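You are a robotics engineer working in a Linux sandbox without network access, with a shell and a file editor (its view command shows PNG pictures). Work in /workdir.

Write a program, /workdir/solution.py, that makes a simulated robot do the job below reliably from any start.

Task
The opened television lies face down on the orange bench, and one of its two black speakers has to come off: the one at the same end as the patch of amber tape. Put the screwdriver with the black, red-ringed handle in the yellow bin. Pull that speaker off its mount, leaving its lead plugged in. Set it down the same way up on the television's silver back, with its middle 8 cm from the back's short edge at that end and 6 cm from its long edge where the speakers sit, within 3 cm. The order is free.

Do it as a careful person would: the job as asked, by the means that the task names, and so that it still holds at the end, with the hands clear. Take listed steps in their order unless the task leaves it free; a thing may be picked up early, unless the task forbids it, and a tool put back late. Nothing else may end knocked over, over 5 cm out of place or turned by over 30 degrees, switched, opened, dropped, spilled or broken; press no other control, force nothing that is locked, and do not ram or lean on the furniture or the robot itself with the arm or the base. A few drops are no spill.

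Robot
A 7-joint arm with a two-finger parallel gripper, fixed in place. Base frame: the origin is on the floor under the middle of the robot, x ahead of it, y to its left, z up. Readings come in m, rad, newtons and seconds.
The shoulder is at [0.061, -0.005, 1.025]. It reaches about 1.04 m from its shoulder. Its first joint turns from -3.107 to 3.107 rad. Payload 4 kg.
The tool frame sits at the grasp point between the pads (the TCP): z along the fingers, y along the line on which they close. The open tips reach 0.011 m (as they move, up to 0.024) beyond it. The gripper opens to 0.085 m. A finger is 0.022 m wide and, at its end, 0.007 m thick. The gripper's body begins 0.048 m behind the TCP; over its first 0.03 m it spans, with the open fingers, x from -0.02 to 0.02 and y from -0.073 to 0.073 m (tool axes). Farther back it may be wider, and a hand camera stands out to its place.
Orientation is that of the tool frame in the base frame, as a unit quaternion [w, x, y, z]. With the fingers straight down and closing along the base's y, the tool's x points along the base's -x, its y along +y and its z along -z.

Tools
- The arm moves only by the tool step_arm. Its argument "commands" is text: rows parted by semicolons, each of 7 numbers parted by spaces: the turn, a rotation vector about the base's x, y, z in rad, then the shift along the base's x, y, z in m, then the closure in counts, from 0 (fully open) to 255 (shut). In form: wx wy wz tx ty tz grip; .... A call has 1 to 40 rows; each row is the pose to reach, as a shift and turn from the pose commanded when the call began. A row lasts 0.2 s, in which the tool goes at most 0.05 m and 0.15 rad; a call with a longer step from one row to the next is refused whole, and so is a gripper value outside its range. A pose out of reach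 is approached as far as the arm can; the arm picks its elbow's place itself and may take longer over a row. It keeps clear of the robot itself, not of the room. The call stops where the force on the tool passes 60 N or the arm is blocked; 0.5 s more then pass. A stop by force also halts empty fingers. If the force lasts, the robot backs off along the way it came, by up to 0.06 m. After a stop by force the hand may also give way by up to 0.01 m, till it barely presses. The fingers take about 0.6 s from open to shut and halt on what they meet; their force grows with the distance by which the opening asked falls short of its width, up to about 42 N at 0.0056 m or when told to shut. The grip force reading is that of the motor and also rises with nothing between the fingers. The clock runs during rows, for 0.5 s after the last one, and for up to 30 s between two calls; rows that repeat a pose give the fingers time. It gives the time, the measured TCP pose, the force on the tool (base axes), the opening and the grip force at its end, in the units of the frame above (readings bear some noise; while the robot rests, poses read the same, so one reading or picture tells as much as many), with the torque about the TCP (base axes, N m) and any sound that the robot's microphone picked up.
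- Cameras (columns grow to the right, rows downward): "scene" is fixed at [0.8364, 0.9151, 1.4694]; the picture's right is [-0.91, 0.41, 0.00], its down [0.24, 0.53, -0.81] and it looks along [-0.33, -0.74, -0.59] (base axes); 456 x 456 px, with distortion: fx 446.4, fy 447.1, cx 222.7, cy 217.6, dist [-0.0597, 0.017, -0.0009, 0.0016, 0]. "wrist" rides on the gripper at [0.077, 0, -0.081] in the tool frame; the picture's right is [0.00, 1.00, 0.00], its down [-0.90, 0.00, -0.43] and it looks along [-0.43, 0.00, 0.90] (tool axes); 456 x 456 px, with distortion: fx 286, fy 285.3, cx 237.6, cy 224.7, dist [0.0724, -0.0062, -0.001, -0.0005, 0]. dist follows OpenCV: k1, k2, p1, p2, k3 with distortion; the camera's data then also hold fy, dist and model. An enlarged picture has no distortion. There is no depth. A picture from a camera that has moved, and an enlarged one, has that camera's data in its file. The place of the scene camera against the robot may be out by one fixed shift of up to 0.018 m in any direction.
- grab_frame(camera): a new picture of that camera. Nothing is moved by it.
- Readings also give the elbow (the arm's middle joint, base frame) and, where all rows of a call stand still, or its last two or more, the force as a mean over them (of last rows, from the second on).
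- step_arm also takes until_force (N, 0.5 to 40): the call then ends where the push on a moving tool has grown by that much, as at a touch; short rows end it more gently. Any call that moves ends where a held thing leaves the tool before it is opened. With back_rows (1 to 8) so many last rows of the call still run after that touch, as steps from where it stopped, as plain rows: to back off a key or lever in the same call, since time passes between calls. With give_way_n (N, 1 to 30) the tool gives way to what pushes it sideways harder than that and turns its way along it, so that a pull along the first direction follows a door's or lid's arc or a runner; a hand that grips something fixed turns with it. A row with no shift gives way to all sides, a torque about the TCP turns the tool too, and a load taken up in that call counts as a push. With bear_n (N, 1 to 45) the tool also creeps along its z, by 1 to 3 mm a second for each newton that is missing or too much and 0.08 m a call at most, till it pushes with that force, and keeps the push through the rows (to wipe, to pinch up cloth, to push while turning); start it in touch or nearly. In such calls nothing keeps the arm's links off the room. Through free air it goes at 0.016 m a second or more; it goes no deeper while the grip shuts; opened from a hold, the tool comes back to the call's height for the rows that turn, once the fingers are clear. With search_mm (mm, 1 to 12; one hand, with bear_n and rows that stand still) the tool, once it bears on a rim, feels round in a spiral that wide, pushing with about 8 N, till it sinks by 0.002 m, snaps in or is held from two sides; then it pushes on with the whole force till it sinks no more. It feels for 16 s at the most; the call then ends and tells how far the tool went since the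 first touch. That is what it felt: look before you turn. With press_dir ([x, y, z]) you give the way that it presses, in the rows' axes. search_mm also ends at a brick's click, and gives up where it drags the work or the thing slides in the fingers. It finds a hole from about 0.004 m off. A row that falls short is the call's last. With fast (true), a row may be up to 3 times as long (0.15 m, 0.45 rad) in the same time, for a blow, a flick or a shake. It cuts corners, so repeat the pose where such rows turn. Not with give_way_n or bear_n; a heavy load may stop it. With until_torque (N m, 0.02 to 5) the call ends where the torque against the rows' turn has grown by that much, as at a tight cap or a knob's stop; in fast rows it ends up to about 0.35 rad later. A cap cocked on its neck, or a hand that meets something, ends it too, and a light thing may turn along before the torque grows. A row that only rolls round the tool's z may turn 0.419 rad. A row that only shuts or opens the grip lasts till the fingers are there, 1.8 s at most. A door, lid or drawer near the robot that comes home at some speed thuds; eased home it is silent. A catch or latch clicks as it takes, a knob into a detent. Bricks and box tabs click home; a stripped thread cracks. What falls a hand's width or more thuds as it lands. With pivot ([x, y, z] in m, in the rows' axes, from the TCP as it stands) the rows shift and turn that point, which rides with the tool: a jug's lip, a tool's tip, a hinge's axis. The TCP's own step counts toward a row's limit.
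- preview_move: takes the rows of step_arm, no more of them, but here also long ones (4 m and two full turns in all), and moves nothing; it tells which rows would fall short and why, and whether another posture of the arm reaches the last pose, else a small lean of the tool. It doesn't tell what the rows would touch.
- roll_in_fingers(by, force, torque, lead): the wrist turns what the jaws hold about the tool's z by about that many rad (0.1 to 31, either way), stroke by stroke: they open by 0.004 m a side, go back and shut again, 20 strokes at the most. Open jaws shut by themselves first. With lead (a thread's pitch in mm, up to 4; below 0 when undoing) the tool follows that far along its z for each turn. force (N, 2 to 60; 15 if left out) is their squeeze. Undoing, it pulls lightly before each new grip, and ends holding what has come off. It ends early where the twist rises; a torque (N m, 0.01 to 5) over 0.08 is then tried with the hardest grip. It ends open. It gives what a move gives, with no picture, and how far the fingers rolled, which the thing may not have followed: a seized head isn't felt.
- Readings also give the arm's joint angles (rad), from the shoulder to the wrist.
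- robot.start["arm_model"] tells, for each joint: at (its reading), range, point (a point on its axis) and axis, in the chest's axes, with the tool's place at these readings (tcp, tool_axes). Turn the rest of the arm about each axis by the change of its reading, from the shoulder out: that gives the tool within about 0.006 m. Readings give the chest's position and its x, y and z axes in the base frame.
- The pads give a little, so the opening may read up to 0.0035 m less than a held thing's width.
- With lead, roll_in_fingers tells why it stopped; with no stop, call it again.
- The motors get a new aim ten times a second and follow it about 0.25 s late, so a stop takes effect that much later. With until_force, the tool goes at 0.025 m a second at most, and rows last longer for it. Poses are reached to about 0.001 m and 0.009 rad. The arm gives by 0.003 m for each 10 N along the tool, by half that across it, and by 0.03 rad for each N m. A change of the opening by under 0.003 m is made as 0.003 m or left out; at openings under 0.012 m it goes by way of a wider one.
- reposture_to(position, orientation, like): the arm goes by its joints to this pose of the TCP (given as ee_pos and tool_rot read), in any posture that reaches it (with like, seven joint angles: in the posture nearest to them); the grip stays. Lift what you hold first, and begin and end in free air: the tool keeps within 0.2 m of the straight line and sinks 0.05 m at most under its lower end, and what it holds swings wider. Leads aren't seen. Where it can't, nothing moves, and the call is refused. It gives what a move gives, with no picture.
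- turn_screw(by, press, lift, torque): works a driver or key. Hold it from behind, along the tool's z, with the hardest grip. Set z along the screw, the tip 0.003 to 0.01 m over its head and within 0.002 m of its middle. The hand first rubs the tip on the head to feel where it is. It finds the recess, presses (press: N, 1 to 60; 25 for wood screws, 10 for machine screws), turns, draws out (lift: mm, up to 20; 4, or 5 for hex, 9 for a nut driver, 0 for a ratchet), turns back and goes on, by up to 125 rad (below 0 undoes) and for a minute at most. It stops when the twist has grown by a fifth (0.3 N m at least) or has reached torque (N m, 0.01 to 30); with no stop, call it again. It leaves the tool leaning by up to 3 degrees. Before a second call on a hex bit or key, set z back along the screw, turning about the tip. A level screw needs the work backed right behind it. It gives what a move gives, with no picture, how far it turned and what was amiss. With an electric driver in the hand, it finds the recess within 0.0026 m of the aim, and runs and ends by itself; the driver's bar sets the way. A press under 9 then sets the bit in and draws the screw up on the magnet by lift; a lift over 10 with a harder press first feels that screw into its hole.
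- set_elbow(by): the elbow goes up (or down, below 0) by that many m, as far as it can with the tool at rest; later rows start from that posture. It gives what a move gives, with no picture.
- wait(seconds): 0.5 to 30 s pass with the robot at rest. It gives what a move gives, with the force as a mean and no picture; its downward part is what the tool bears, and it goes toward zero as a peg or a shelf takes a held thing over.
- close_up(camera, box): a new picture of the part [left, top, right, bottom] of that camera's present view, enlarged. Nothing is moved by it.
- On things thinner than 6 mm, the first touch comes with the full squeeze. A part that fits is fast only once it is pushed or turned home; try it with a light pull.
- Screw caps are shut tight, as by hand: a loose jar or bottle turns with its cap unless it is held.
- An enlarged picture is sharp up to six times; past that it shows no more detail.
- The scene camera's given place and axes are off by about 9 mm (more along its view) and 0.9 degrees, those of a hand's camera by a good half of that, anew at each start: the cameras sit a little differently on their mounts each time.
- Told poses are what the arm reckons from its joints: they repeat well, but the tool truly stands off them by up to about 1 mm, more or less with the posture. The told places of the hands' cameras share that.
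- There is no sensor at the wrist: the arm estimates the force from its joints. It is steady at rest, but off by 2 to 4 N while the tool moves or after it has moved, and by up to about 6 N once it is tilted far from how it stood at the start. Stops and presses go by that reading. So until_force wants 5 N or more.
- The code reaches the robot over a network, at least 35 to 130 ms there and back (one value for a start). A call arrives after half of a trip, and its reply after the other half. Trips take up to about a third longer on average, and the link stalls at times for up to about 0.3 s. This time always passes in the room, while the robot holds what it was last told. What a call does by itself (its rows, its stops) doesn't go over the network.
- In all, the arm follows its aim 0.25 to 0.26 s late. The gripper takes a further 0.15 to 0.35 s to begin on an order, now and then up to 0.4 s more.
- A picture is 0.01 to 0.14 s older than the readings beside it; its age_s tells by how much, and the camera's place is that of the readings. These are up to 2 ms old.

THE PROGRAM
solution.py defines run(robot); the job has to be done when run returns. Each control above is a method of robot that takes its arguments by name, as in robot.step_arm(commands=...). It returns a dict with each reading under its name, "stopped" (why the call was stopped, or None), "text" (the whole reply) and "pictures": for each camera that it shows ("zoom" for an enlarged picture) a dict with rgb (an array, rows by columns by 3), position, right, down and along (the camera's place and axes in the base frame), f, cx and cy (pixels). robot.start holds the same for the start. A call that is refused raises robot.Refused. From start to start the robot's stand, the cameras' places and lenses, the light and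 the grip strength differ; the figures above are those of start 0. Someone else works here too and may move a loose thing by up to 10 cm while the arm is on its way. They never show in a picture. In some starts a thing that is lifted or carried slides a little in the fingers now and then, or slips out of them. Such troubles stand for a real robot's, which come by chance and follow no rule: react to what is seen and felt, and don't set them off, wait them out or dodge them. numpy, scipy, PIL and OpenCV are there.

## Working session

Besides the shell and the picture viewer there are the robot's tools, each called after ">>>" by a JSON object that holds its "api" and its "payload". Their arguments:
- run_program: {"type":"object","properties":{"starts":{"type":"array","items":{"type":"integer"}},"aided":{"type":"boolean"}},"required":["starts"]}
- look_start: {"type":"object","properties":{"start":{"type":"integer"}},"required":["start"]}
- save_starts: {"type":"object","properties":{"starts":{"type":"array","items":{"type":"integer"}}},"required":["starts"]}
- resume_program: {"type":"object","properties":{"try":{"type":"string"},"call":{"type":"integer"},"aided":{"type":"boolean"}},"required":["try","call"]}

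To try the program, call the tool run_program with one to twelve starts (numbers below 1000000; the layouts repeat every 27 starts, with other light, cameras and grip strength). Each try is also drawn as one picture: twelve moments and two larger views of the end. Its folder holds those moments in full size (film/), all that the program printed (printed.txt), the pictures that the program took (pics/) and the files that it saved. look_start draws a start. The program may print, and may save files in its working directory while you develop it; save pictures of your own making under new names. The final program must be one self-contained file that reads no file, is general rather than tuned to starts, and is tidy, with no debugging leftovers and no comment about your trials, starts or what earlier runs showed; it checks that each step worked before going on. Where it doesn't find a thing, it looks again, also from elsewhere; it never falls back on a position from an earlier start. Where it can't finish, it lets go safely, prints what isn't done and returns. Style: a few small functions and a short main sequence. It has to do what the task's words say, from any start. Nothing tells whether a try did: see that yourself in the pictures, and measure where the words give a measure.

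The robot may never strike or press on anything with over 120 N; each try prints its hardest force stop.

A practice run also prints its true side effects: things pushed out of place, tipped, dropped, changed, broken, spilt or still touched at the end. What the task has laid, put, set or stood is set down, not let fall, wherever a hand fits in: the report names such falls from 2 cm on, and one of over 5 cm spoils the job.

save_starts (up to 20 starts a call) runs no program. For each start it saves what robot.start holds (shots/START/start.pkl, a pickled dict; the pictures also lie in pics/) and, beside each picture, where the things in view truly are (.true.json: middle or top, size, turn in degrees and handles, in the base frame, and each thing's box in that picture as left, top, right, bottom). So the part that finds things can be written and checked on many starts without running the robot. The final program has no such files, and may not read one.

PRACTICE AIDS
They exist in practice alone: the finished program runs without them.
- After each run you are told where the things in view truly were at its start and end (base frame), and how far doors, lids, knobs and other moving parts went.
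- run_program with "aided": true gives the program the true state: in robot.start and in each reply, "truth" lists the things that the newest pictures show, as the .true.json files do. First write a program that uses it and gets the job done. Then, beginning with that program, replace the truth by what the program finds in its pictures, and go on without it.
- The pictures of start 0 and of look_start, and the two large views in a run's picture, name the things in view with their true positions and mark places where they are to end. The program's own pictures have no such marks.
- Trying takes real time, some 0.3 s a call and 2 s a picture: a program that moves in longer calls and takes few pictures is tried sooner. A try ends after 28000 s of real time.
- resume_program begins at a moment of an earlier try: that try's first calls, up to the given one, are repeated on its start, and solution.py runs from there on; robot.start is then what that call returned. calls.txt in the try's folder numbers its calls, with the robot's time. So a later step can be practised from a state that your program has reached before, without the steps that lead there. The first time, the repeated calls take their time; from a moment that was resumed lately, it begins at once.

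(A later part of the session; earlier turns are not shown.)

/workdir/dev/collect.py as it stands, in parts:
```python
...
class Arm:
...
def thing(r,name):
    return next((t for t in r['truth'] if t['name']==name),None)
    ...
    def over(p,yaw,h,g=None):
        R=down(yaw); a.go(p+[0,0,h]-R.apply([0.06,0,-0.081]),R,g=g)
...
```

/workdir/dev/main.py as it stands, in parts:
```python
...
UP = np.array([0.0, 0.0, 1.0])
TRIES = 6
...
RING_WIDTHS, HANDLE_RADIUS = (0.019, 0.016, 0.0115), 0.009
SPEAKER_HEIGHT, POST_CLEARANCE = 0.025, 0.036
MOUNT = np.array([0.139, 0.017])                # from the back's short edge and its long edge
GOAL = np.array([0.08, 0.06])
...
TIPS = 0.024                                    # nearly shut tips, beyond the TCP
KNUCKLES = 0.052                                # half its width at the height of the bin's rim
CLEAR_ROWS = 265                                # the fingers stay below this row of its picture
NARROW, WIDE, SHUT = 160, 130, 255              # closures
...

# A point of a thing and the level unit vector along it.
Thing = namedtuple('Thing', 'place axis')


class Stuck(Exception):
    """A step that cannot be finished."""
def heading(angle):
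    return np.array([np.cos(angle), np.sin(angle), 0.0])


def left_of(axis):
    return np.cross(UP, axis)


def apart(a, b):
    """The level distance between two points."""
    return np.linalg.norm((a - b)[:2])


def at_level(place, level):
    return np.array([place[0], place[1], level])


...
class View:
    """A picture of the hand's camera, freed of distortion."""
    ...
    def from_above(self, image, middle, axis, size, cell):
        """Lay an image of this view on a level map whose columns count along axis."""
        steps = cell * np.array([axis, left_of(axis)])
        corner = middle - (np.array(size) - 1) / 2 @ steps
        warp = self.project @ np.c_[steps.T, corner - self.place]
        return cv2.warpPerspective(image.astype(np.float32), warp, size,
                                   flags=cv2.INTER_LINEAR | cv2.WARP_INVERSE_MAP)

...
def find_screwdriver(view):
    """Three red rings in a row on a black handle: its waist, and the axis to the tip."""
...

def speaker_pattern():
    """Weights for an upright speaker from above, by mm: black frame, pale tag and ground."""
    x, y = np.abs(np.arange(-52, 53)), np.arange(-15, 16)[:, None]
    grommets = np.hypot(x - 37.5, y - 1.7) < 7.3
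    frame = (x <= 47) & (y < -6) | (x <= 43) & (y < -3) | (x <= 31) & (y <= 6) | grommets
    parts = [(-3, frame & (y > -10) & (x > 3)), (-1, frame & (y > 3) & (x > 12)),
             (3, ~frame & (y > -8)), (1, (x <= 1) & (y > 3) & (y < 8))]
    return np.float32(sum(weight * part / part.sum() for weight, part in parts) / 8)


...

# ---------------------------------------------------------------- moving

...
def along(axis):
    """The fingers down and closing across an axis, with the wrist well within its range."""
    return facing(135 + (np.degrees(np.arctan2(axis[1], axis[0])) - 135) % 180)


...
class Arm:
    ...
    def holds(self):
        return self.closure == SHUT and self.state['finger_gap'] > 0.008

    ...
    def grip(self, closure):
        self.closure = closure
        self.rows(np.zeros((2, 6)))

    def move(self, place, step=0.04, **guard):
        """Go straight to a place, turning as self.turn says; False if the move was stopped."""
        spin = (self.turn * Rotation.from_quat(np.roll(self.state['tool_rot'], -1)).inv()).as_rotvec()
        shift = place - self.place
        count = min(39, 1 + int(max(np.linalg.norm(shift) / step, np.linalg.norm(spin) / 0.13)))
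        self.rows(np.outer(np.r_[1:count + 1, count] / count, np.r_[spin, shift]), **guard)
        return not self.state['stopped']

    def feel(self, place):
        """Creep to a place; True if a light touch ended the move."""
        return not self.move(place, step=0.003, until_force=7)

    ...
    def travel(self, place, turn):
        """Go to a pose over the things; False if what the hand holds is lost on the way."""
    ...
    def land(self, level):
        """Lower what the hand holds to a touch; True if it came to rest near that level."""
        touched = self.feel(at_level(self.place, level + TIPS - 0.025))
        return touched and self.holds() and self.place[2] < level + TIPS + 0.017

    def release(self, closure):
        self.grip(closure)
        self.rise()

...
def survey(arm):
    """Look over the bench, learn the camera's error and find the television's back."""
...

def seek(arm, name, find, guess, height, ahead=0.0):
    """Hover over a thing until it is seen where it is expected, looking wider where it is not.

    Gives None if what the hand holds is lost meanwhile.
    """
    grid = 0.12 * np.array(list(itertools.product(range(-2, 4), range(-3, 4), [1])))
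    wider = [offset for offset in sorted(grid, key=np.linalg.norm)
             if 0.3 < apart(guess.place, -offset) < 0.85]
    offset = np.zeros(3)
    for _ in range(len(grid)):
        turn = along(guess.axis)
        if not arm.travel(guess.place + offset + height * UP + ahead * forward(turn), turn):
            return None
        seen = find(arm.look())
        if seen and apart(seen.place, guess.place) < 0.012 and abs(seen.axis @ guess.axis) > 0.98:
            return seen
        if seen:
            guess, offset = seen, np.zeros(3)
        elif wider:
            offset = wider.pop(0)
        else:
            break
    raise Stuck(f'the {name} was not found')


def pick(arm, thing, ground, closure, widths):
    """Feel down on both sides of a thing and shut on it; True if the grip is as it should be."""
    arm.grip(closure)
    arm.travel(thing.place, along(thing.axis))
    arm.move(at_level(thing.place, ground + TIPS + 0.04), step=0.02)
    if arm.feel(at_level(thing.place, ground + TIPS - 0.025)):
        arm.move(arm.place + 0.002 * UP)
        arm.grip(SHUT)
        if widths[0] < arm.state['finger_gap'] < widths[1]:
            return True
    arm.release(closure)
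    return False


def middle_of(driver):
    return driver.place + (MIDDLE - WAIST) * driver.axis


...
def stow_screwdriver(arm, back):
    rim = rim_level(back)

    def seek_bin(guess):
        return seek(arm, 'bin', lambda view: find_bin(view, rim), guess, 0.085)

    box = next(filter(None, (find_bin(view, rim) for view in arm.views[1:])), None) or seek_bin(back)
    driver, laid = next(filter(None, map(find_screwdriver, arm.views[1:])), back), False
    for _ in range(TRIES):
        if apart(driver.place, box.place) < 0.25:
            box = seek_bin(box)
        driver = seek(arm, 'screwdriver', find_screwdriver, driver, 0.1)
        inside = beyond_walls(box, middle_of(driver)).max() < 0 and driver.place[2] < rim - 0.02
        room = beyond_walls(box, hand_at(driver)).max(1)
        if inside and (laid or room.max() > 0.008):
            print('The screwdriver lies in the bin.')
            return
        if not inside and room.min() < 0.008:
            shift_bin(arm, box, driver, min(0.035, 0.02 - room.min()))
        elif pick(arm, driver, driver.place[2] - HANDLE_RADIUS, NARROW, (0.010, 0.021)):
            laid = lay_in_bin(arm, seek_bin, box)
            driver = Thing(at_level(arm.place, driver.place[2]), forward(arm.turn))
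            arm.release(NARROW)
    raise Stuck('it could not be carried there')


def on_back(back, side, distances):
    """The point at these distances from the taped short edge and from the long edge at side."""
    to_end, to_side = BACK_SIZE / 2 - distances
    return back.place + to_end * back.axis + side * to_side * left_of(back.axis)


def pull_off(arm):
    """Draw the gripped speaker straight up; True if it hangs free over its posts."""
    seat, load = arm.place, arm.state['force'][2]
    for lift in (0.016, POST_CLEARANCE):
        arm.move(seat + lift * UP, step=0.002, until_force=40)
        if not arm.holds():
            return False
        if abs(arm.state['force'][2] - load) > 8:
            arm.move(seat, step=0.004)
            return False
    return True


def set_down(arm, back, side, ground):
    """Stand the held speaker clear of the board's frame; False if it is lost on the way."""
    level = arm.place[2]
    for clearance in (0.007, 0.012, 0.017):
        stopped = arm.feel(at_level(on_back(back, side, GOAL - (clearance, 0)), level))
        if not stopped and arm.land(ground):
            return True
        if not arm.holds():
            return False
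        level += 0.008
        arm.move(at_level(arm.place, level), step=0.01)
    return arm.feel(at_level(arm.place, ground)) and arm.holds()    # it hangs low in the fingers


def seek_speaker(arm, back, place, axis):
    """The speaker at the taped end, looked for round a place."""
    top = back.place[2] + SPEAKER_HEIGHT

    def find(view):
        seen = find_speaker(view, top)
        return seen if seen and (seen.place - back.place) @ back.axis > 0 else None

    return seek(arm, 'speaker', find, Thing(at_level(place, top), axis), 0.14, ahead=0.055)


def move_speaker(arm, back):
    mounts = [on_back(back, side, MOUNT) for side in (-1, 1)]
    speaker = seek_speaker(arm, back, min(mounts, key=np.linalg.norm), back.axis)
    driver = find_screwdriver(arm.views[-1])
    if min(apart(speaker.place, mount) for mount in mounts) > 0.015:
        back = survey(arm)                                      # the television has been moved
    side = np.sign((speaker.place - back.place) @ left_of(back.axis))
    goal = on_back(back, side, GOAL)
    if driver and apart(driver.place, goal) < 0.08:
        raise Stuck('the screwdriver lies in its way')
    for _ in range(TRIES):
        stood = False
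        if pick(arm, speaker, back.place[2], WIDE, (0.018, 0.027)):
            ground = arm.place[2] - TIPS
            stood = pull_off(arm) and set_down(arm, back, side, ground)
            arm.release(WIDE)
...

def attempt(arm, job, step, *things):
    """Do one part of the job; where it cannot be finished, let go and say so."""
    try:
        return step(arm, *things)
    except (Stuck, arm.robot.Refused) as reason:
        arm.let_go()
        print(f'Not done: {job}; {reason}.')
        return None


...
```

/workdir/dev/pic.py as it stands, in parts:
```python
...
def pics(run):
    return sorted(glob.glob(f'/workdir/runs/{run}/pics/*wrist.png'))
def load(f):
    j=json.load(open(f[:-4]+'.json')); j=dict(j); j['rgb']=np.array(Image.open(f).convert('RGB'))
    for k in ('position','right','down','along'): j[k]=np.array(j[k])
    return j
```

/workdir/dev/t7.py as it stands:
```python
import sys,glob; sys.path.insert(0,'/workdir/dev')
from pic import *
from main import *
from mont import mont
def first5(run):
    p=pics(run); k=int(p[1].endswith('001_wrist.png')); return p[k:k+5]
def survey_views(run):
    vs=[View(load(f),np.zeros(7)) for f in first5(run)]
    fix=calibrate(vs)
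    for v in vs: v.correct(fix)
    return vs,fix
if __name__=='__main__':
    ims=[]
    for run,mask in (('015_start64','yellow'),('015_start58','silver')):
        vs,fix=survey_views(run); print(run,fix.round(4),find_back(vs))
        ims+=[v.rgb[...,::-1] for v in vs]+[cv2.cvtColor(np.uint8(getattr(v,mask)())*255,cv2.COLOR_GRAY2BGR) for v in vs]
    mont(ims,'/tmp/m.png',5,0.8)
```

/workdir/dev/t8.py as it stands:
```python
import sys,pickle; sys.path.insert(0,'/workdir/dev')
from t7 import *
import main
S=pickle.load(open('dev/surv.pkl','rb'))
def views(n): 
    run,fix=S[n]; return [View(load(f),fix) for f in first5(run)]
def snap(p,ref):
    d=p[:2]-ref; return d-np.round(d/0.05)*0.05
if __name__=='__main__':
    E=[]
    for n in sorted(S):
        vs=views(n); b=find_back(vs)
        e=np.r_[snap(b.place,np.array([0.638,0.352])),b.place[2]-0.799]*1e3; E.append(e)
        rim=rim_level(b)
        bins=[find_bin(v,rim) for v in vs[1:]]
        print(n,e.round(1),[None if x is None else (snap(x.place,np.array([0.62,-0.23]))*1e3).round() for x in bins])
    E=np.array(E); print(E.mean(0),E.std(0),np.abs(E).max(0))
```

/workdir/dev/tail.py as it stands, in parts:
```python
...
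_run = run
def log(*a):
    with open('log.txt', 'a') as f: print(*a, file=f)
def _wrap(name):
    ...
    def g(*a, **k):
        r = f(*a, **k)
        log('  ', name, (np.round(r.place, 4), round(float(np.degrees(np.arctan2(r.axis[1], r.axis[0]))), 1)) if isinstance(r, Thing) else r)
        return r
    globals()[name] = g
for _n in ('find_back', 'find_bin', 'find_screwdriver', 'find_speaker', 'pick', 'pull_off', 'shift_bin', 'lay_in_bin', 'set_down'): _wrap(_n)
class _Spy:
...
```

View /tmp/m.png

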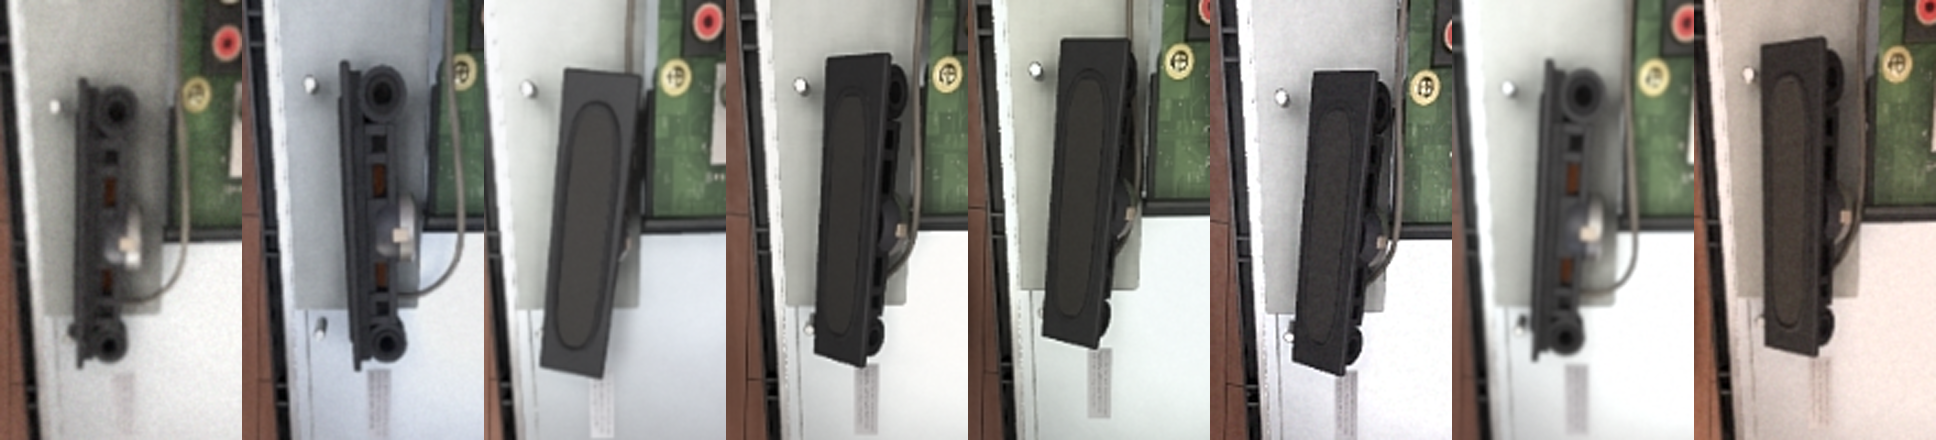

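```bash
cd /workdir; cat > dev/exp1.py <<'E'


def run(robot):
    robot = _Spy(robot)
    arm = Arm(robot)
    arm.closure, arm.free = WIDE, 0.91
    def truth(tag):
        t = next((t for t in robot.grab_frame(camera='wrist')['truth'] if t['name'] == 'right speaker'), None)
        print(tag, t and (t['centre'], t['yaw'], t['tilt'], t['foot_top_z']), arm.state['ee_pos'], arm.state['finger_gap'], arm.state['force'])
        return t
    t = truth('start')
    axis = heading(np.radians(-90)); place = np.array(t['centre'])
    PRE, POST = 0, 35
    def rolled(deg): return Rotation.from_rotvec(np.radians(deg) * axis) * along(axis)
    arm.grip(115)
    arm.travel(place, rolled(PRE))
    arm.move(at_level(place, 0.865), step=0.02)
    arm.feel(at_level(place, 0.80)); truth('touch')
    arm.move(arm.place + 0.002 * UP)
    arm.grip(SHUT); truth('shut')
    arm.move(arm.place + 0.04 * UP, step=0.01); truth('lifted')
    arm.turn = rolled(POST)
    arm.move(arm.place + np.array([0.03, -0.066, 0.0])); truth('rolled')
    arm.feel(at_level(arm.place, 0.80)); truth('down')
    arm.grip(150); truth('open')
    arm.move(arm.place + 0.05 * arm.turn.apply([0, 0, -1]), step=0.01); truth('away')
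E
cat dev/main.py dev/tail.py dev/exp1.py > solution.py
```

```text
(no output)
```

>>> {"api": "resume_program", "payload": {"try": "016_start44", "call": 47, "aided": true}}

```text
start 44: the program ran to its end; ended at 106 s after 19 calls; force stops 0; side effects: none; picture: runs/017_start44/film.png
truly, at the start (base frame, m): black cross-head screwdriver middle [0.537, 0.186, 0.807], turned -150.0 degrees; salvage bin middle [0.57, -0.18, 0.817], turned 0.0 degrees; opened television middle [0.59, 0.403, 0.801], turned -85.0 degrees; right speaker middle [0.451, 0.257, 0.813], turned -85.0 degrees; tin lid middle [0.632, -0.047, 0.784], turned -90.0 degrees
truly, at the end (base frame, m): black cross-head screwdriver middle [0.571, -0.181, 0.79], turned -90.0 degrees; salvage bin middle [0.57, -0.18, 0.817], turned 0.0 degrees; opened television middle [0.59, 0.403, 0.801], turned -85.0 degrees; right speaker middle [0.53, 0.191, 0.811], turned -90.0 degrees; board screw middle [0.495, 0.303, 0.804], turned -85.0 degrees; right speaker lead middle [0.506, 0.321, 0.814]; main board middle [0.56, 0.353, 0.812], turned 170.0 degrees; board screw middle [0.615, 0.302, 0.805], turned -85.0 degrees; tape on the bracket middle [0.451, 0.392, 0.801], its own corners [[0.438, 0.431, 0.801], [0.445, 0.351, 0.801], [0.463, 0.353, 0.801], [0.456, 0.433, 0.801]], 100% lying open; key and sensor board middle [0.418, 0.386, 0.795], turned -85.0 degrees; amber tape middle [0.694, 0.229, 0.8], its own corners [[0.678, 0.255, 0.799], [0.679, 0.202, 0.799], [0.709, 0.203, 0.8], [0.708, 0.256, 0.8]], 100% lying open; television bezel middle [0.583, 0.402, 0.789], turned -85.0 degrees; key lead middle [0.488, 0.446, 0.802]; ribbon strand middle [0.662, 0.367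, 0.802]; ribbon strand middle [0.663, 0.371, 0.802]; tape on the ribbon middle [0.67, 0.364, 0.801], its own corners [[0.691, 0.397, 0.799], [0.638, 0.343, 0.799], [0.649, 0.331, 0.799], [0.701, 0.386, 0.799]], 100% lying open
start ([0.473, 0.257, 0.817], -89.0, 49, [0.799, 0.835]) [0.4733, 0.2043, 0.963] 0.0416 [-1.1, 0.6, 0.6]
touch ([0.468, 0.257, 0.813], -84.0, 0, [0.801, 0.825]) [0.473, 0.2569, 0.8411] 0.0464 [-1.2, -0.3, 2.5]
shut ([0.474, 0.256, 0.813], -90.0, 0, [0.801, 0.825]) [0.4738, 0.2569, 0.8434] 0.0224 [0.6, -0.6, 1.5]
lifted ([0.473, 0.256, 0.852], -90.0, 1, [0.84, 0.865]) [0.4731, 0.2573, 0.8827] 0.0224 [-0.4, -0.3, 0.5]
rolled ([0.521, 0.19, 0.857], -90.0, 34, [0.841, 0.874]) [0.5034, 0.1909, 0.8823] 0.0224 [0.9, 0.6, -0.6]
down ([0.521, 0.19, 0.815], -90.0, 34, [0.799, 0.832]) [0.5041, 0.1905, 0.8404] 0.0224 [0.4, -0.7, 0.6]
open ([0.53, 0.191, 0.811], -90.0, 0, [0.799, 0.824]) [0.5037, 0.1908, 0.8404] 0.0348 [0.4, -0.5, 0.5]
away ([0.53, 0.191, 0.811], -90.0, 0, [0.799, 0.824]) [0.4743, 0.1911, 0.8811] 0.0348 [0.6, -1.3, -1.0]
```

>>> {"api": "resume_program", "payload": {"try": "016_start43", "call": 47, "aided": true}}

```text
start 43: the program ran to its end; ended at 105 s after 19 calls; force stops 0; side effects: none; picture: runs/018_start43/film.png
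truly, at the start (base frame, m): black cross-head screwdriver middle [0.487, 0.186, 0.807], turned -150.0 degrees; salvage bin middle [0.52, -0.18, 0.817], turned 0.0 degrees; opened television middle [0.54, 0.403, 0.801], turned -85.0 degrees; right speaker middle [0.401, 0.257, 0.813], turned -85.0 degrees; tin lid middle [0.582, -0.047, 0.784], turned -90.0 degrees
truly, at the end (base frame, m): salvage bin middle [0.52, -0.18, 0.817], turned 0.0 degrees; opened television middle [0.541, 0.403, 0.801], turned -84.0 degrees; right speaker middle [0.479, 0.188, 0.813], turned -93.0 degrees; right speaker lead middle [0.449, 0.321, 0.808]; main board middle [0.511, 0.354, 0.812], turned 168.0 degrees; board screw middle [0.566, 0.303, 0.805], turned -84.0 degrees; tape on the bracket middle [0.401, 0.393, 0.801], its own corners [[0.388, 0.431, 0.801], [0.396, 0.352, 0.801], [0.414, 0.353, 0.801], [0.406, 0.433, 0.801]], 100% lying open; key and sensor board middle [0.369, 0.386, 0.795], turned -84.0 degrees; amber tape middle [0.645, 0.229, 0.8], its own corners [[0.629, 0.256, 0.8], [0.63, 0.202, 0.8], [0.66, 0.203, 0.8], [0.659, 0.256, 0.8]], 100% lying open; television bezel middle [0.533, 0.403, 0.789], turned -84.0 degrees; speaker lead plug middle [0.447, 0.435, 0.808], turned 168.0 degrees; key lead plug middle [0.485, 0.439, 0.808], turned 167.0 degrees; key lead middle [0.438, 0.447, 0.802]; ribbon strand middle [0.613, 0.368, 0.802]; ribbon strand middle [0.614, 0.372, 0.802]; tape on the ribbon middle [0.621, 0.365, 0.801], its own corners [[0.641, 0.398, 0.799], [0.589, 0.343, 0.799], [0.6, 0.332, 0.799], [0.652, 0.386, 0.799]], 100% lying open
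start ([0.423, 0.254, 0.815], -92.0, 72, [0.798, 0.832]) [0.4243, 0.2047, 0.9692] 0.0415 [0.6, -1.5, 0.8]
touch ([0.426, 0.254, 0.814], -93.0, 82, [0.798, 0.829]) [0.4236, 0.2547, 0.8408] 0.0465 [-1.1, -1.9, 2.2]
shut ([0.425, 0.254, 0.813], -90.0, 82, [0.798, 0.829]) [0.424, 0.2544, 0.8432] 0.0248 [0.2, -1.7, 3.0]
lifted ([0.424, 0.254, 0.852], -90.0, 82, [0.836, 0.867]) [0.4232, 0.2543, 0.8821] 0.0248 [0.1, -1.9, -0.1]
rolled ([0.471, 0.188, 0.858], -92.0, 48, [0.839, 0.877]) [0.4527, 0.1882, 0.8822] 0.0248 [0.3, -2.0, -1.0]
down ([0.472, 0.188, 0.815], -92.0, 47, [0.797, 0.833]) [0.4533, 0.1888, 0.8388] 0.0248 [-0.3, -2.1, 0.9]
open ([0.479, 0.188, 0.813], -93.0, 76, [0.798, 0.827]) [0.4534, 0.1886, 0.8387] 0.0357 [0.8, -2.4, -0.1]
away ([0.479, 0.188, 0.813], -93.0, 76, [0.798, 0.827]) [0.4239, 0.1885, 0.8794] 0.0357 [0.0, -1.0, -0.7]
```

```bash
cd /workdir; grep -h -B1 'pull_off True' runs/01*/log.txt | grep -o 'gap=[0-9.]*' | sort | uniq -c
cat > dev/t11.py <<'E'
from t8 import *
import main,glob
def tipped_pattern():
    x, y = np.abs(np.arange(-54, 55)), np.abs(np.arange(-18, 19))[:, None]
    parts = [(-2, (x <= 44) & (y <= 8)), (-1,(x <= 4) & (y <= 8)), (2, (x<=47)&(y >= 15)), (1, (x >= 51) & (y <= 10))]
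    return np.float32(sum(weight * part / part.sum() for weight, part in parts) / 6)
def score(view, top, pattern):
    grey = view.sat < 0.4
    split, _ = cv2.threshold(np.uint8(255 * view.val[grey & view.clear]), 0, 1, cv2.THRESH_OTSU)
    paleness = np.clip((255 * view.val / (split + 1) - 0.7) / 0.12, -1, 1) * grey
    def match(angle, middle, size):
        axis = heading(angle)
        scores = cv2.matchTemplate(view.from_above(paleness, middle, axis, size, 0.001), pattern, cv2.TM_CCORR)
        _, score, _, cell = cv2.minMaxLoc(scores)
        x, y = 0.001 * (cell - (np.array(scores.shape[::-1]) - 1) / 2)
        return score, angle, middle + x * axis + y * left_of(axis)
    _, angle, place = max(match(angle, at_level(view.place, top), (305, 231)) for angle in np.radians(np.arange(0, 360, 3)))
    s, angle, place = max(match(angle + turn, place, (119, 49)) for turn in np.radians(np.arange(-3, 3.1, 0.5)))
    return '%.2f %s %4.0f'%(s,place[:2].round(3),np.degrees(angle))
if __name__=='__main__':
    todo=[(f'016_start{n}',-1) for n in range(41,49)]+[('017_start44',-1),('018_start43',-1)]
    todo+=[('014_start41',k) for k in range(13,24)]+[('014_start43',k) for k in range(12,34,2)]+[('014_start46',k) for k in range(13,36,2)]
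    for run,k in todo:
        n=int(run.split('start')[1]); f=pics(run)[k]; v=View(load(f),S[n][1])
        print(run,f[-13:-10],v.place.round(2),score(v,0.824,speaker_pattern()),'|',score(v,0.824,tipped_pattern()))
E
python3 dev/t11.py
```

```text
      2 gap=0.0222
     10 gap=0.0223
     27 gap=0.0224
      1 gap=0.0225
      2 gap=0.0226
      5 gap=0.0228
      1 gap=0.0229
016_start41 058 [0.47 0.23 1.05] 0.73 [0.468 0.207]  271 | 0.83 [0.465 0.212]  273
016_start42 059 [0.51 0.23 1.05] 0.77 [0.521 0.204]  275 | 0.87 [0.517 0.207]  278
016_start43 059 [0.42 0.28 1.05] 0.72 [0.431 0.251]  258 | 0.91 [0.424 0.252]   86
016_start44 059 [0.46 0.28 1.05] 0.72 [0.463 0.259]   91 | 0.89 [0.47  0.258]  270
016_start45 058 [0.41 0.22 1.05] 0.70 [0.411 0.206]   90 | 0.87 [0.418 0.204]  268
016_start46 059 [0.47 0.23 1.05] 0.70 [0.467 0.208]   89 | 0.90 [0.474 0.207]  270
016_start47 058 [0.52 0.23 1.05] 0.78 [0.522 0.207]  270 | 0.85 [0.519 0.209]   91
016_start48 059 [0.42 0.28 1.05] 0.70 [0.411 0.258]   94 | 0.85 [0.419 0.256]  274
017_start44 082 [0.43 0.27 0.95] 0.76 [0.523 0.197]  270 | 0.85 [0.516 0.204]  272
018_start43 082 [0.38 0.27 0.95] 0.58 [0.403 0.149]   48 | 0.59 [0.466 0.192]  270
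014_start41 058 [0.45 0.23 1.05] 0.81 [0.451 0.206]  274 | 0.74 [0.447 0.21 ]  275
014_start41 076 [0.45 0.23 1.05] 0.74 [0.468 0.2  ]  272 | 0.82 [0.464 0.204]  274
014_start41 078 [0.47 0.23 1.05] 0.71 [0.469 0.199]  272 | 0.80 [0.466 0.205]  274
014_start41 080 [0.47 0.23 1.17] 0.69 [0.469 0.2  ]  271 | 0.79 [0.466 0.205]  273
014_start41 083 [0.35 0.23 1.17] 0.61 [0.452 0.201]  102 | 0.78 [0.458 0.201]  102
014_start41 085 [0.47 0.11 1.17] 0.57 [0.5   0.181]  190 | 0.45 [0.468 0.173]   96
014_start41 087 [0.47 0.35 1.17] 0.54 [0.446 0.416]  197 | 0.53 [0.486 0.227]  328
014_start41 090 [0.59 0.23 1.17] 0.58 [0.505 0.211]  192 | 0.55 [0.598 0.224]    5
014_start41 092 [0.35 0.11 1.17] 0.54 [0.434 0.087]  282 | 0.46 [0.463 0.174]   78
014_start41 094 [0.35 0.35 1.17] 0.54 [0.407 0.325]  277 | 0.44 [0.41  0.318]  275
014_start41 097 [0.59 0.1  1.17] 0.58 [0.504 0.176]  190 | 0.41 [0.472 0.173]  111
014_start43 057 [0.41 0.28 1.17] 0.70 [0.43  0.251]  264 | 0.92 [0.422 0.252]  274
014_start43 061 [0.41 0.16 1.17] 0.55 [0.452 0.228]  201 | 0.53 [0.325 0.156]  143
014_start43 066 [0.53 0.27 1.17] 0.70 [0.432 0.252]  264 | 0.67 [0.428 0.247]   80
014_start43 071 [0.29 0.4  1.17] 0.53 [0.362 0.389]  280 | 0.54 [0.239 0.303]  283
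014_start43 076 [0.53 0.4  1.17] 0.50 [0.44  0.463]  192 | 0.42 [0.461 0.337]  280
014_start43 081 [0.41 0.04 1.17] 0.56 [0.306 0.04 ]  239 | 0.63 [0.324 0.044]   95
014_start43 086 [0.65 0.28 1.17] 0.55 [0.683 0.297]  113 | 0.61 [0.693 0.293]  290
014_start43 091 [0.29 0.52 1.17] 0.85 [0.377 0.504]  276 | 0.62 [0.374 0.508]  270
014_start43 096 [0.53 0.5  1.17] 0.49 [0.612 0.583]  190 | 0.43 [0.389 0.482]  234
014_start43 101 [0.65 0.31 1.17] 0.68 [0.686 0.345]   92 | 0.64 [0.693 0.3  ]  284
014_start43 106 [0.65 0.04 1.17] 0.58 [ 0.696 -0.039]   96 | 0.50 [ 0.7   -0.027]  270
014_start46 074 [0.45 0.22 1.05] 0.70 [0.462 0.202]   96 | 0.97 [0.468 0.202]  278
014_start46 079 [0.33 0.22 1.17] 0.58 [0.324 0.298]  177 | 0.59 [0.465 0.184]  114
014_start46 084 [0.45 0.34 1.17] 0.55 [0.395 0.412]  178 | 0.58 [0.463 0.239]  283
014_start46 088 [0.33 0.1  1.17] 0.58 [0.437 0.098]  281 | 0.48 [0.43  0.115]   92
014_start46 093 [0.57 0.1  1.17] 0.66 [0.505 0.171]  194 | 0.41 [0.471 0.164]  185
014_start46 098 [ 0.45 -0.02  1.17] 0.52 [0.445 0.06 ]  180 | 0.37 [ 0.374 -0.007]   96
014_start46 103 [0.66 0.25 1.17] 0.69 [0.732 0.297]   95 | 0.63 [0.742 0.25 ]  286
014_start46 108 [ 0.33 -0.02  1.17] 0.48 [ 0.295 -0.016]  269 | 0.42 [ 0.275 -0.004]  302
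014_start46 113 [ 0.58 -0.02  1.17] 0.46 [0.455 0.031]  288 | 0.39 [0.455 0.011]  298
014_start46 118 [0.68 0.13 1.17] 0.61 [0.723 0.213]  175 | 0.40 [0.745 0.214]  352
014_start46 123 [0.21 0.46 1.17] 0.49 [0.139 0.533]  194 | 0.38 [0.159 0.361]  186
014_start46 127 [0.68 0.13 1.17] 0.55 [0.725 0.208]  178 | 0.37 [0.75 0.21]  352
```

```bash
cd /workdir; cat > dev/t12.py <<'E'
from t11 import *
def mk(parts): return np.float32(sum(weight * part / part.sum() for weight, part in parts) / sum(abs(w) for w,_ in parts))
x, y = np.abs(np.arange(-54, 55)), np.abs(np.arange(-18, 19))[:, None]
A=mk([(-1,(x<=44)&(y<=6)),(-3,(x<=30)&(y>6)&(y<=11)),(2,(x<=47)&(y>=16)),(1,(x>=51)&(y<=10))])
B=mk([(-4,(x<=31)&(x>10)&(y>7)&(y<=11)),(-1,(x<=44)&(y<=7)),(2,(x<=47)&(y>=17)),(2,(x>=51)&(y<=10))])
todo=[(f'016_start{n}',-1) for n in range(41,49)]+[('017_start44',-1)]
todo+=[('014_start41',k) for k in (13,14,15,16,17)]+[('014_start43',k) for k in (12,16,26,30)]+[('014_start46',k) for k in (13,25)]+[(f'015_start{n}',k) for n in (53,54,55,56,57) for k in (-2,-1)]
for run,k in todo:
    n=int(run.split('start')[1]); f=pics(run)[k]; v=View(load(f),S[n][1])
    print(run,f[-13:-10],score(v,0.824,speaker_pattern()),'|',score(v,0.824,A),'|',score(v,0.824,B))
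E
python3 dev/t12.py
```

```text
016_start41 058 0.73 [0.468 0.207]  271 | 0.64 [0.468 0.214]   93 | 0.66 [0.468 0.208]  274
016_start42 059 0.77 [0.521 0.204]  275 | 0.67 [0.519 0.209]   98 | 0.69 [0.519 0.206]  278
016_start43 059 0.72 [0.431 0.251]  258 | 0.92 [0.424 0.256]  264 | 0.95 [0.424 0.256]  264
016_start44 059 0.72 [0.463 0.259]   91 | 0.92 [0.47 0.26]   88 | 0.94 [0.47  0.258]  268
016_start45 058 0.70 [0.411 0.206]   90 | 0.91 [0.418 0.207]  266 | 0.93 [0.418 0.207]  266
016_start46 059 0.70 [0.467 0.208]   89 | 0.93 [0.473 0.208]  266 | 0.95 [0.473 0.208]  266
016_start47 058 0.78 [0.522 0.207]  270 | 0.64 [0.522 0.213]  270 | 0.64 [0.522 0.211]  270
016_start48 059 0.70 [0.411 0.258]   94 | 0.87 [0.418 0.257]  271 | 0.90 [0.418 0.26 ]  270
017_start44 082 0.76 [0.523 0.197]  270 | 0.91 [0.517 0.205]  270 | 0.92 [0.517 0.205]   90
014_start41 058 0.81 [0.451 0.206]  274 | 0.72 [0.446 0.207]  275 | 0.79 [0.447 0.207]  274
014_start41 076 0.74 [0.468 0.2  ]  272 | 0.59 [0.468 0.206]  274 | 0.61 [0.47  0.199]  269
014_start41 078 0.71 [0.469 0.199]  272 | 0.64 [0.468 0.206]  274 | 0.67 [0.468 0.202]  272
014_start41 080 0.69 [0.469 0.2  ]  271 | 0.65 [0.469 0.207]  274 | 0.69 [0.469 0.201]  273
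014_start41 083 0.61 [0.452 0.201]  102 | 0.63 [0.46  0.202]  282 | 0.62 [0.462 0.196]  282
014_start43 057 0.70 [0.43  0.251]  264 | 0.93 [0.421 0.253]  272 | 0.95 [0.421 0.254]  273
014_start43 066 0.70 [0.432 0.252]  264 | 0.75 [0.43  0.249]  258 | 0.85 [0.428 0.25 ]   80
014_start43 091 0.85 [0.377 0.504]  276 | 0.63 [0.367 0.504]  276 | 0.76 [0.368 0.504]   96
014_start43 101 0.68 [0.686 0.345]   92 | 0.75 [0.697 0.302]  276 | 0.74 [0.696 0.305]  276
014_start46 074 0.70 [0.462 0.202]   96 | 0.97 [0.467 0.204]  276 | 0.98 [0.467 0.204]  276
014_start46 103 0.69 [0.732 0.297]   95 | 0.71 [0.745 0.251]  277 | 0.70 [0.744 0.252]  105
015_start53 038 0.86 [0.403 0.257]  275 | 0.83 [0.398 0.257]  275 | 0.84 [0.398 0.255]  275
015_start53 057 0.85 [0.453 0.193]  276 | 0.55 [0.454 0.196]  275 | 0.55 [0.375 0.147]  225
015_start54 038 0.87 [0.5   0.209]  274 | 0.80 [0.494 0.208]  274 | 0.81 [0.494 0.208]  275
015_start54 057 0.84 [0.55  0.144]  276 | 0.55 [0.552 0.144]  277 | 0.52 [0.553 0.141]   97
015_start55 038 0.84 [0.4   0.258]  275 | 0.84 [0.395 0.261]  274 | 0.87 [0.395 0.261]  274
015_start55 057 0.84 [0.449 0.195]  276 | 0.56 [0.386 0.177]   96 | 0.55 [0.361 0.207]  174
015_start56 038 0.87 [0.451 0.257]  275 | 0.75 [0.446 0.256]   95 | 0.79 [0.446 0.257]  275
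015_start56 057 0.85 [0.5   0.193]  275 | 0.54 [0.501 0.193]   96 | 0.52 [0.501 0.191]  275
015_start57 038 0.87 [0.4   0.209]  275 | 0.72 [0.396 0.208]  275 | 0.78 [0.396 0.208]  275
015_start57 057 0.85 [0.448 0.142]  274 | 0.58 [0.448 0.142]  273 | 0.55 [0.45  0.138]  274
```

```bash
cd /workdir; cp dev/main.py dev/main_v015.py; python3 - <<'E'
s=open('dev/main.py').read()
def rep(a,b):
    global s
    assert s.count(a)==1,(s.count(a),a)
    s=s.replace(a,b)
rep("""# A point of a thing and the level unit vector along it.
Thing = namedtuple('Thing', 'place axis')
""","""# A point of a thing, the level unit vector along it, and whether it has tipped over.
Thing = namedtuple('Thing', 'place axis tipped', defaults=[False])
""")
rep("""SPEAKER_HEIGHT, POST_CLEARANCE = 0.025, 0.036
""","""SPEAKER_DEPTH, SPEAKER_HEIGHT, POST_CLEARANCE = 0.022, 0.025, 0.036
""")
a=s.index("def speaker_pattern():"); b=s.index("# ---------------------------------------------------------------- moving")
s=s[:a]+'''def speaker_pattern(tipped):
    """Weights for a speaker from above, by mm: below 0 where it is black, above where pale."""
    x, y = np.abs(np.arange(-54, 55)), np.arange(-18, 19)[:, None]
    if tipped:
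        face = (x <= 44) & (np.abs(y) <= 11)
        parts = [(-1, face), (-3, face & (x <= 30) & (np.abs(y) > 6)),
                 (2, (x <= 47) & (np.abs(y) >= 16)), (1, (x >= 51) & (np.abs(y) <= 10))]
    else:
        grommets = np.hypot(x - 37.5, y - 1.7) < 7.3
        frame = (x <= 47) & (y < -6) | (x <= 43) & (y < -3) | (x <= 31) & (y <= 6) | grommets
        parts = [(-3, frame & (y > -10) & (x > 3)), (-1, frame & (y > 3) & (x > 12)),
                 (3, ~frame & (x <= 52) & (y > -8) & (y <= 15)), (1, (x <= 1) & (y > 3) & (y < 8))]
    return np.float32(sum(weight * part / part.sum() for weight, part in parts) / 8)


def find_speaker(view, top):
    """The middle of the top of a speaker under the camera, upright or tipped over."""
    grey = view.sat < 0.4
    split, _ = cv2.threshold(np.uint8(255 * view.val[grey & view.clear]), 0, 1, cv2.THRESH_OTSU)
    paleness = np.clip((255 * view.val / (split + 1) - 0.7) / 0.12, -1, 1) * grey
    patterns = {tipped: speaker_pattern(tipped) for tipped in (False, True)}

    def match(tipped, angle, middle, size):
        axis = heading(angle)
        scores = cv2.matchTemplate(view.from_above(paleness, middle, axis, size, 0.001),
                                   patterns[tipped], cv2.TM_CCORR)
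        _, score, _, cell = cv2.minMaxLoc(scores)
        x, y = 0.001 * (cell - (np.array(scores.shape[::-1]) - 1) / 2)
        return score, tipped, angle, middle + x * axis + y * left_of(axis)

    _, tipped, angle, place = max(match(tipped, angle, at_level(view.place, top), (309, 237))
                                  for tipped in patterns
                                  for angle in np.radians(np.arange(0, 360, 3)))
    score, _, angle, place = max(match(tipped, angle + turn, place, (119, 49))
                                 for turn in np.radians(np.arange(-3, 3.1, 0.5)))
    return Thing(place, heading(angle), tipped) if score > 0.7 else None


'''+s[b:]
rep('''def seek(arm, name, find, guess, height, ahead=0.0):''','''def seek(arm, name, find, guess, height, ahead=0.0, radius=0.5):''')
rep('''             if 0.3 < apart(guess.place, -offset) < 0.85]''','''             if np.hypot(*offset[:2]) < radius and 0.3 < apart(guess.place, -offset) < 0.8]''')
a=s.index("def pick(arm"); b=s.index("def middle_of")
s=s[:a]+'''def pick(arm, thing, lowest, closure, widths):
    """Feel down both sides of a thing, to a touch or that level; True if the grip then fits it."""
    arm.grip(closure)
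    arm.travel(thing.place, along(thing.axis))
    arm.move(at_level(thing.place, lowest + TIPS + 0.06), step=0.02)
    arm.feel(at_level(thing.place, lowest + TIPS))
    arm.move(arm.place + 0.002 * UP)
    arm.grip(SHUT)
    if widths[0] < arm.state['finger_gap'] < widths[1]:
        return True
    arm.release(closure)
    return False


'''+s[b:]
rep("driver.place[2] - HANDLE_RADIUS, NARROW","driver.place[2] - HANDLE_RADIUS - OVERREACH, NARROW")
rep("level + TIPS - 0.025))","level + TIPS - OVERREACH))")
rep("""KNUCKLES = 0.052 ""","""OVERREACH = 0.025                               # how far it feels on below a surface as seen
KNUCKLES = 0.052 """)
a=s.index("def set_down("); b=s.index("def attempt(")
s=s[:a]+'''def set_down(arm, back, side, ground):
    """Stand the held speaker clear of the board's frame; False if it is lost on the way."""
    level = arm.place[2]
    for clearance in (0.007, 0.012, 0.017):
        stopped = arm.feel(at_level(on_back(back, side, GOAL - (clearance, 0)), level))
        if not stopped and arm.land(ground):
            return True
        if not arm.holds():
            return False
        level += 0.008
        arm.move(at_level(arm.place, level), step=0.01)
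    return arm.feel(at_level(arm.place, ground)) and arm.holds()    # it hangs low in the fingers


def stand_up(arm, speaker, back, side, ground):
    """Take a speaker that has tipped inward by the edges of its face, and roll it onto its foot."""
    if pick(arm, speaker, ground + 0.012, WIDE, (0.018, 0.034)) and pull_off(arm, back, side):
        if arm.state['finger_gap'] > (SPEAKER_DEPTH + SPEAKER_HEIGHT) / 2:
            outward = -side * np.sign(speaker.axis @ back.axis) * speaker.axis
            arm.turn = Rotation.from_rotvec(55 * outward, degrees=True) * arm.turn
        arm.move(at_level(on_back(back, side, GOAL - (0.012, 0.015)), arm.place[2]))
        if arm.holds():
            arm.feel(at_level(arm.place, ground))
            arm.move(arm.place + 0.002 * UP)
    arm.grip(WIDE + 15)
    arm.move(arm.place - 0.05 * arm.turn.apply(UP), step=0.01)


def seek_speaker(arm, back, place, axis):
    """The speaker near a place; the other speaker is too far off to be taken for it."""
    top = back.place[2] + SPEAKER_HEIGHT

    def find(view):
        seen = find_speaker(view, top)
        return seen if seen and apart(seen.place, place) < 0.14 else None

    return seek(arm, 'speaker', find, Thing(at_level(place, top), axis), 0.14, 0.055, radius=0.2)


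def move_speaker(arm, back):
    mounts = [on_back(back, side, MOUNT) for side in (-1, 1)]
    speaker = seek_speaker(arm, back, min(mounts, key=np.linalg.norm), back.axis)
    driver = find_screwdriver(arm.views[-1])
    if min(apart(speaker.place, mount) for mount in mounts) > 0.015:
        back = survey(arm)                                      # the television has been moved
    side = np.sign((speaker.place - back.place) @ left_of(back.axis))
    goal, felt = on_back(back, side, GOAL), []
    if driver and apart(driver.place, goal) < 0.08:
        raise Stuck('the screwdriver lies in its way')
    for _ in range(TRIES):
        stood = False
        if speaker.tipped:
            stand_up(arm, speaker, back, side, min(felt, default=back.place[2]))
        elif pick(arm, speaker, back.place[2] - OVERREACH, WIDE, (0.018, 0.027)):
            felt.append(arm.place[2] - TIPS)
            stood = pull_off(arm, back, side) and set_down(arm, back, side, felt[-1])
            arm.release(WIDE)
        speaker = seek_speaker(arm, back, arm.place, speaker.axis)
        if stood and not speaker.tipped and apart(speaker.place, goal) < 0.022:
            print(f'The speaker stands {1000 * apart(speaker.place, goal):.0f} mm from its place.')
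            return
    raise Stuck('it could not be carried to its place')


'''+s[b:]
rep('''def pull_off(arm):
    """Draw the gripped speaker straight up; True if it hangs free over its posts."""''','''def pull_off(arm, back, side):
    """Draw the gripped speaker straight up and in from its posts; True if it then hangs free."""''')
rep('''            arm.move(seat, step=0.004)
            return False
    return True
''','''            arm.move(seat, step=0.004)
            return False
    arm.move(arm.place - 0.016 * side * left_of(back.axis), step=0.01)
    return arm.holds()
''')
open('dev/main.py','w').write(s)
E
cat > dev/drop3.py <<'E'


# ---- development: let the speaker go once, beside its posts
class _Drop:
    def __init__(s, r):
        s.r = r; s.gap = 1; s.left = True
        s.k = int(r.start['pictures']['wrist']['rgb'].sum()) % 5
    def __getattr__(s, k): return getattr(s.r, k)
    def step_arm(s, commands, **kw):
        rows = [r.split() for r in commands.split(';')]
        last = np.array(rows[-1], float)
        if last[6] == 255 and s.left and 0.018 < s.gap < 0.027 and np.hypot(*last[3:5]) > 0.012:
            s.left = False
            d = 0.002 + 0.002 * s.k
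            log('DROP', d)
            row = ' '.join(f'{v:.5f}' for v in last[:6] * d / 0.016)
            s.r.step_arm(commands=';'.join([row + ' 255'] * 2 + [row + ' 172'] * 4))
            r = dict(s.r.step_arm(commands='0 0 0 0 0 0 172;' * 3 + '0 0 0 0 0 0 255')); r['stopped'] = 'left the tool'
        else:
            r = s.r.step_arm(commands=commands, **kw)
        s.gap = r['finger_gap']
        return r
def run(robot):
    _run(_Spy(_Drop(robot)))
E
sed -i "s/'lay_in_bin', 'set_down')/'lay_in_bin', 'set_down', 'stand_up')/; s/, 1)) if isinstance(r, Thing)/, 1), 'TIPPED' * r.tipped) if isinstance(r, Thing)/" dev/tail.py
cat > dev/t13.py <<'E'
from t8 import *
import time
todo=[(f'016_start{n}',-1) for n in range(41,49)]
todo+=[('014_start41',k) for k in (13,14,15,16,17)]+[('014_start43',k) for k in (12,16,26,30)]+[('014_start46',k) for k in (13,25)]+[(f'015_start{n}',k) for n in range(53,65) for k in (-2,-1)]
for run,k in todo:
    n=int(run.split('start')[1]); f=pics(run)[k]; v=View(load(f),S[n][1]); t=time.time()
    s=find_speaker(v,0.824)
    print(run,f[-13:-10],s and (s.place[:2].round(3),round(np.degrees(np.arctan2(*s.axis[1::-1]))),s.tipped), round(time.time()-t,2))
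E
python3 dev/t13.py; cat dev/main.py dev/tail.py dev/drop3.py > solution.py
```

```text
016_start41 058 (array([0.468, 0.207]), -89, False) 0.85
016_start42 059 (array([0.521, 0.204]), -85, False) 0.87
016_start43 059 (array([0.424, 0.256]), -96, True) 0.86
016_start44 059 (array([0.47, 0.26]), 88, True) 0.82
016_start45 058 (array([0.418, 0.206]), -94, True) 0.74
016_start46 059 (array([0.473, 0.208]), -94, True) 0.66
016_start47 058 (array([0.522, 0.207]), -91, False) 0.76
016_start48 059 (array([0.418, 0.257]), -88, True) 0.71
014_start41 058 (array([0.451, 0.206]), -86, False) 0.7
014_start41 076 (array([0.468, 0.2  ]), -88, False) 0.71
014_start41 078 (array([0.469, 0.199]), -88, False) 0.71
014_start41 080 None 0.8
014_start41 083 None 0.77
014_start43 057 (array([0.421, 0.253]), -87, True) 0.73
014_start43 066 None 0.72
014_start43 091 (array([0.377, 0.504]), -84, False) 0.72
014_start43 101 None 0.72
014_start46 074 (array([0.467, 0.204]), -84, True) 0.65
014_start46 103 None 0.74
015_start53 038 (array([0.403, 0.257]), -85, False) 0.61
015_start53 057 (array([0.453, 0.193]), -84, False) 0.67
015_start54 038 (array([0.5  , 0.209]), -86, False) 0.64
015_start54 057 (array([0.55 , 0.144]), -84, False) 0.63
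015_start55 038 (array([0.4  , 0.258]), -85, False) 0.68
015_start55 057 (array([0.449, 0.195]), -84, False) 0.68
015_start56 038 (array([0.451, 0.257]), -85, False) 0.64
015_start56 057 (array([0.5  , 0.193]), -85, False) 0.62
015_start57 038 (array([0.4  , 0.209]), -85, False) 0.61
015_start57 057 (array([0.448, 0.142]), -86, False) 0.61
015_start58 052 (array([0.451, 0.204]), -86, False) 0.61
015_start58 071 (array([0.497, 0.139]), -83, False) 0.65
015_start59 038 (array([0.501, 0.206]), -85, False) 0.67
015_start59 057 (array([0.551, 0.143]), -82, False) 0.68
015_start60 038 (array([0.403, 0.259]), -85, False) 0.68
015_start60 057 (array([0.45 , 0.195]), -85, False) 0.68
015_start61 038 (array([0.449, 0.258]), -85, False) 0.69
015_start61 057 (array([0.497, 0.193]), -84, False) 0.66
015_start62 038 (array([0.4  , 0.206]), -85, False) 0.71
015_start62 057 (array([0.448, 0.144]), -84, False) 0.79
015_start63 038 (array([0.45 , 0.208]), -85, False) 0.74
015_start63 057 (array([0.5  , 0.144]), -84, False) 0.69
015_start64 088 (array([0.52 , 0.189]), -78, False) 0.76
015_start64 105 (array([0.549, 0.143]), -77, False) 0.68
```

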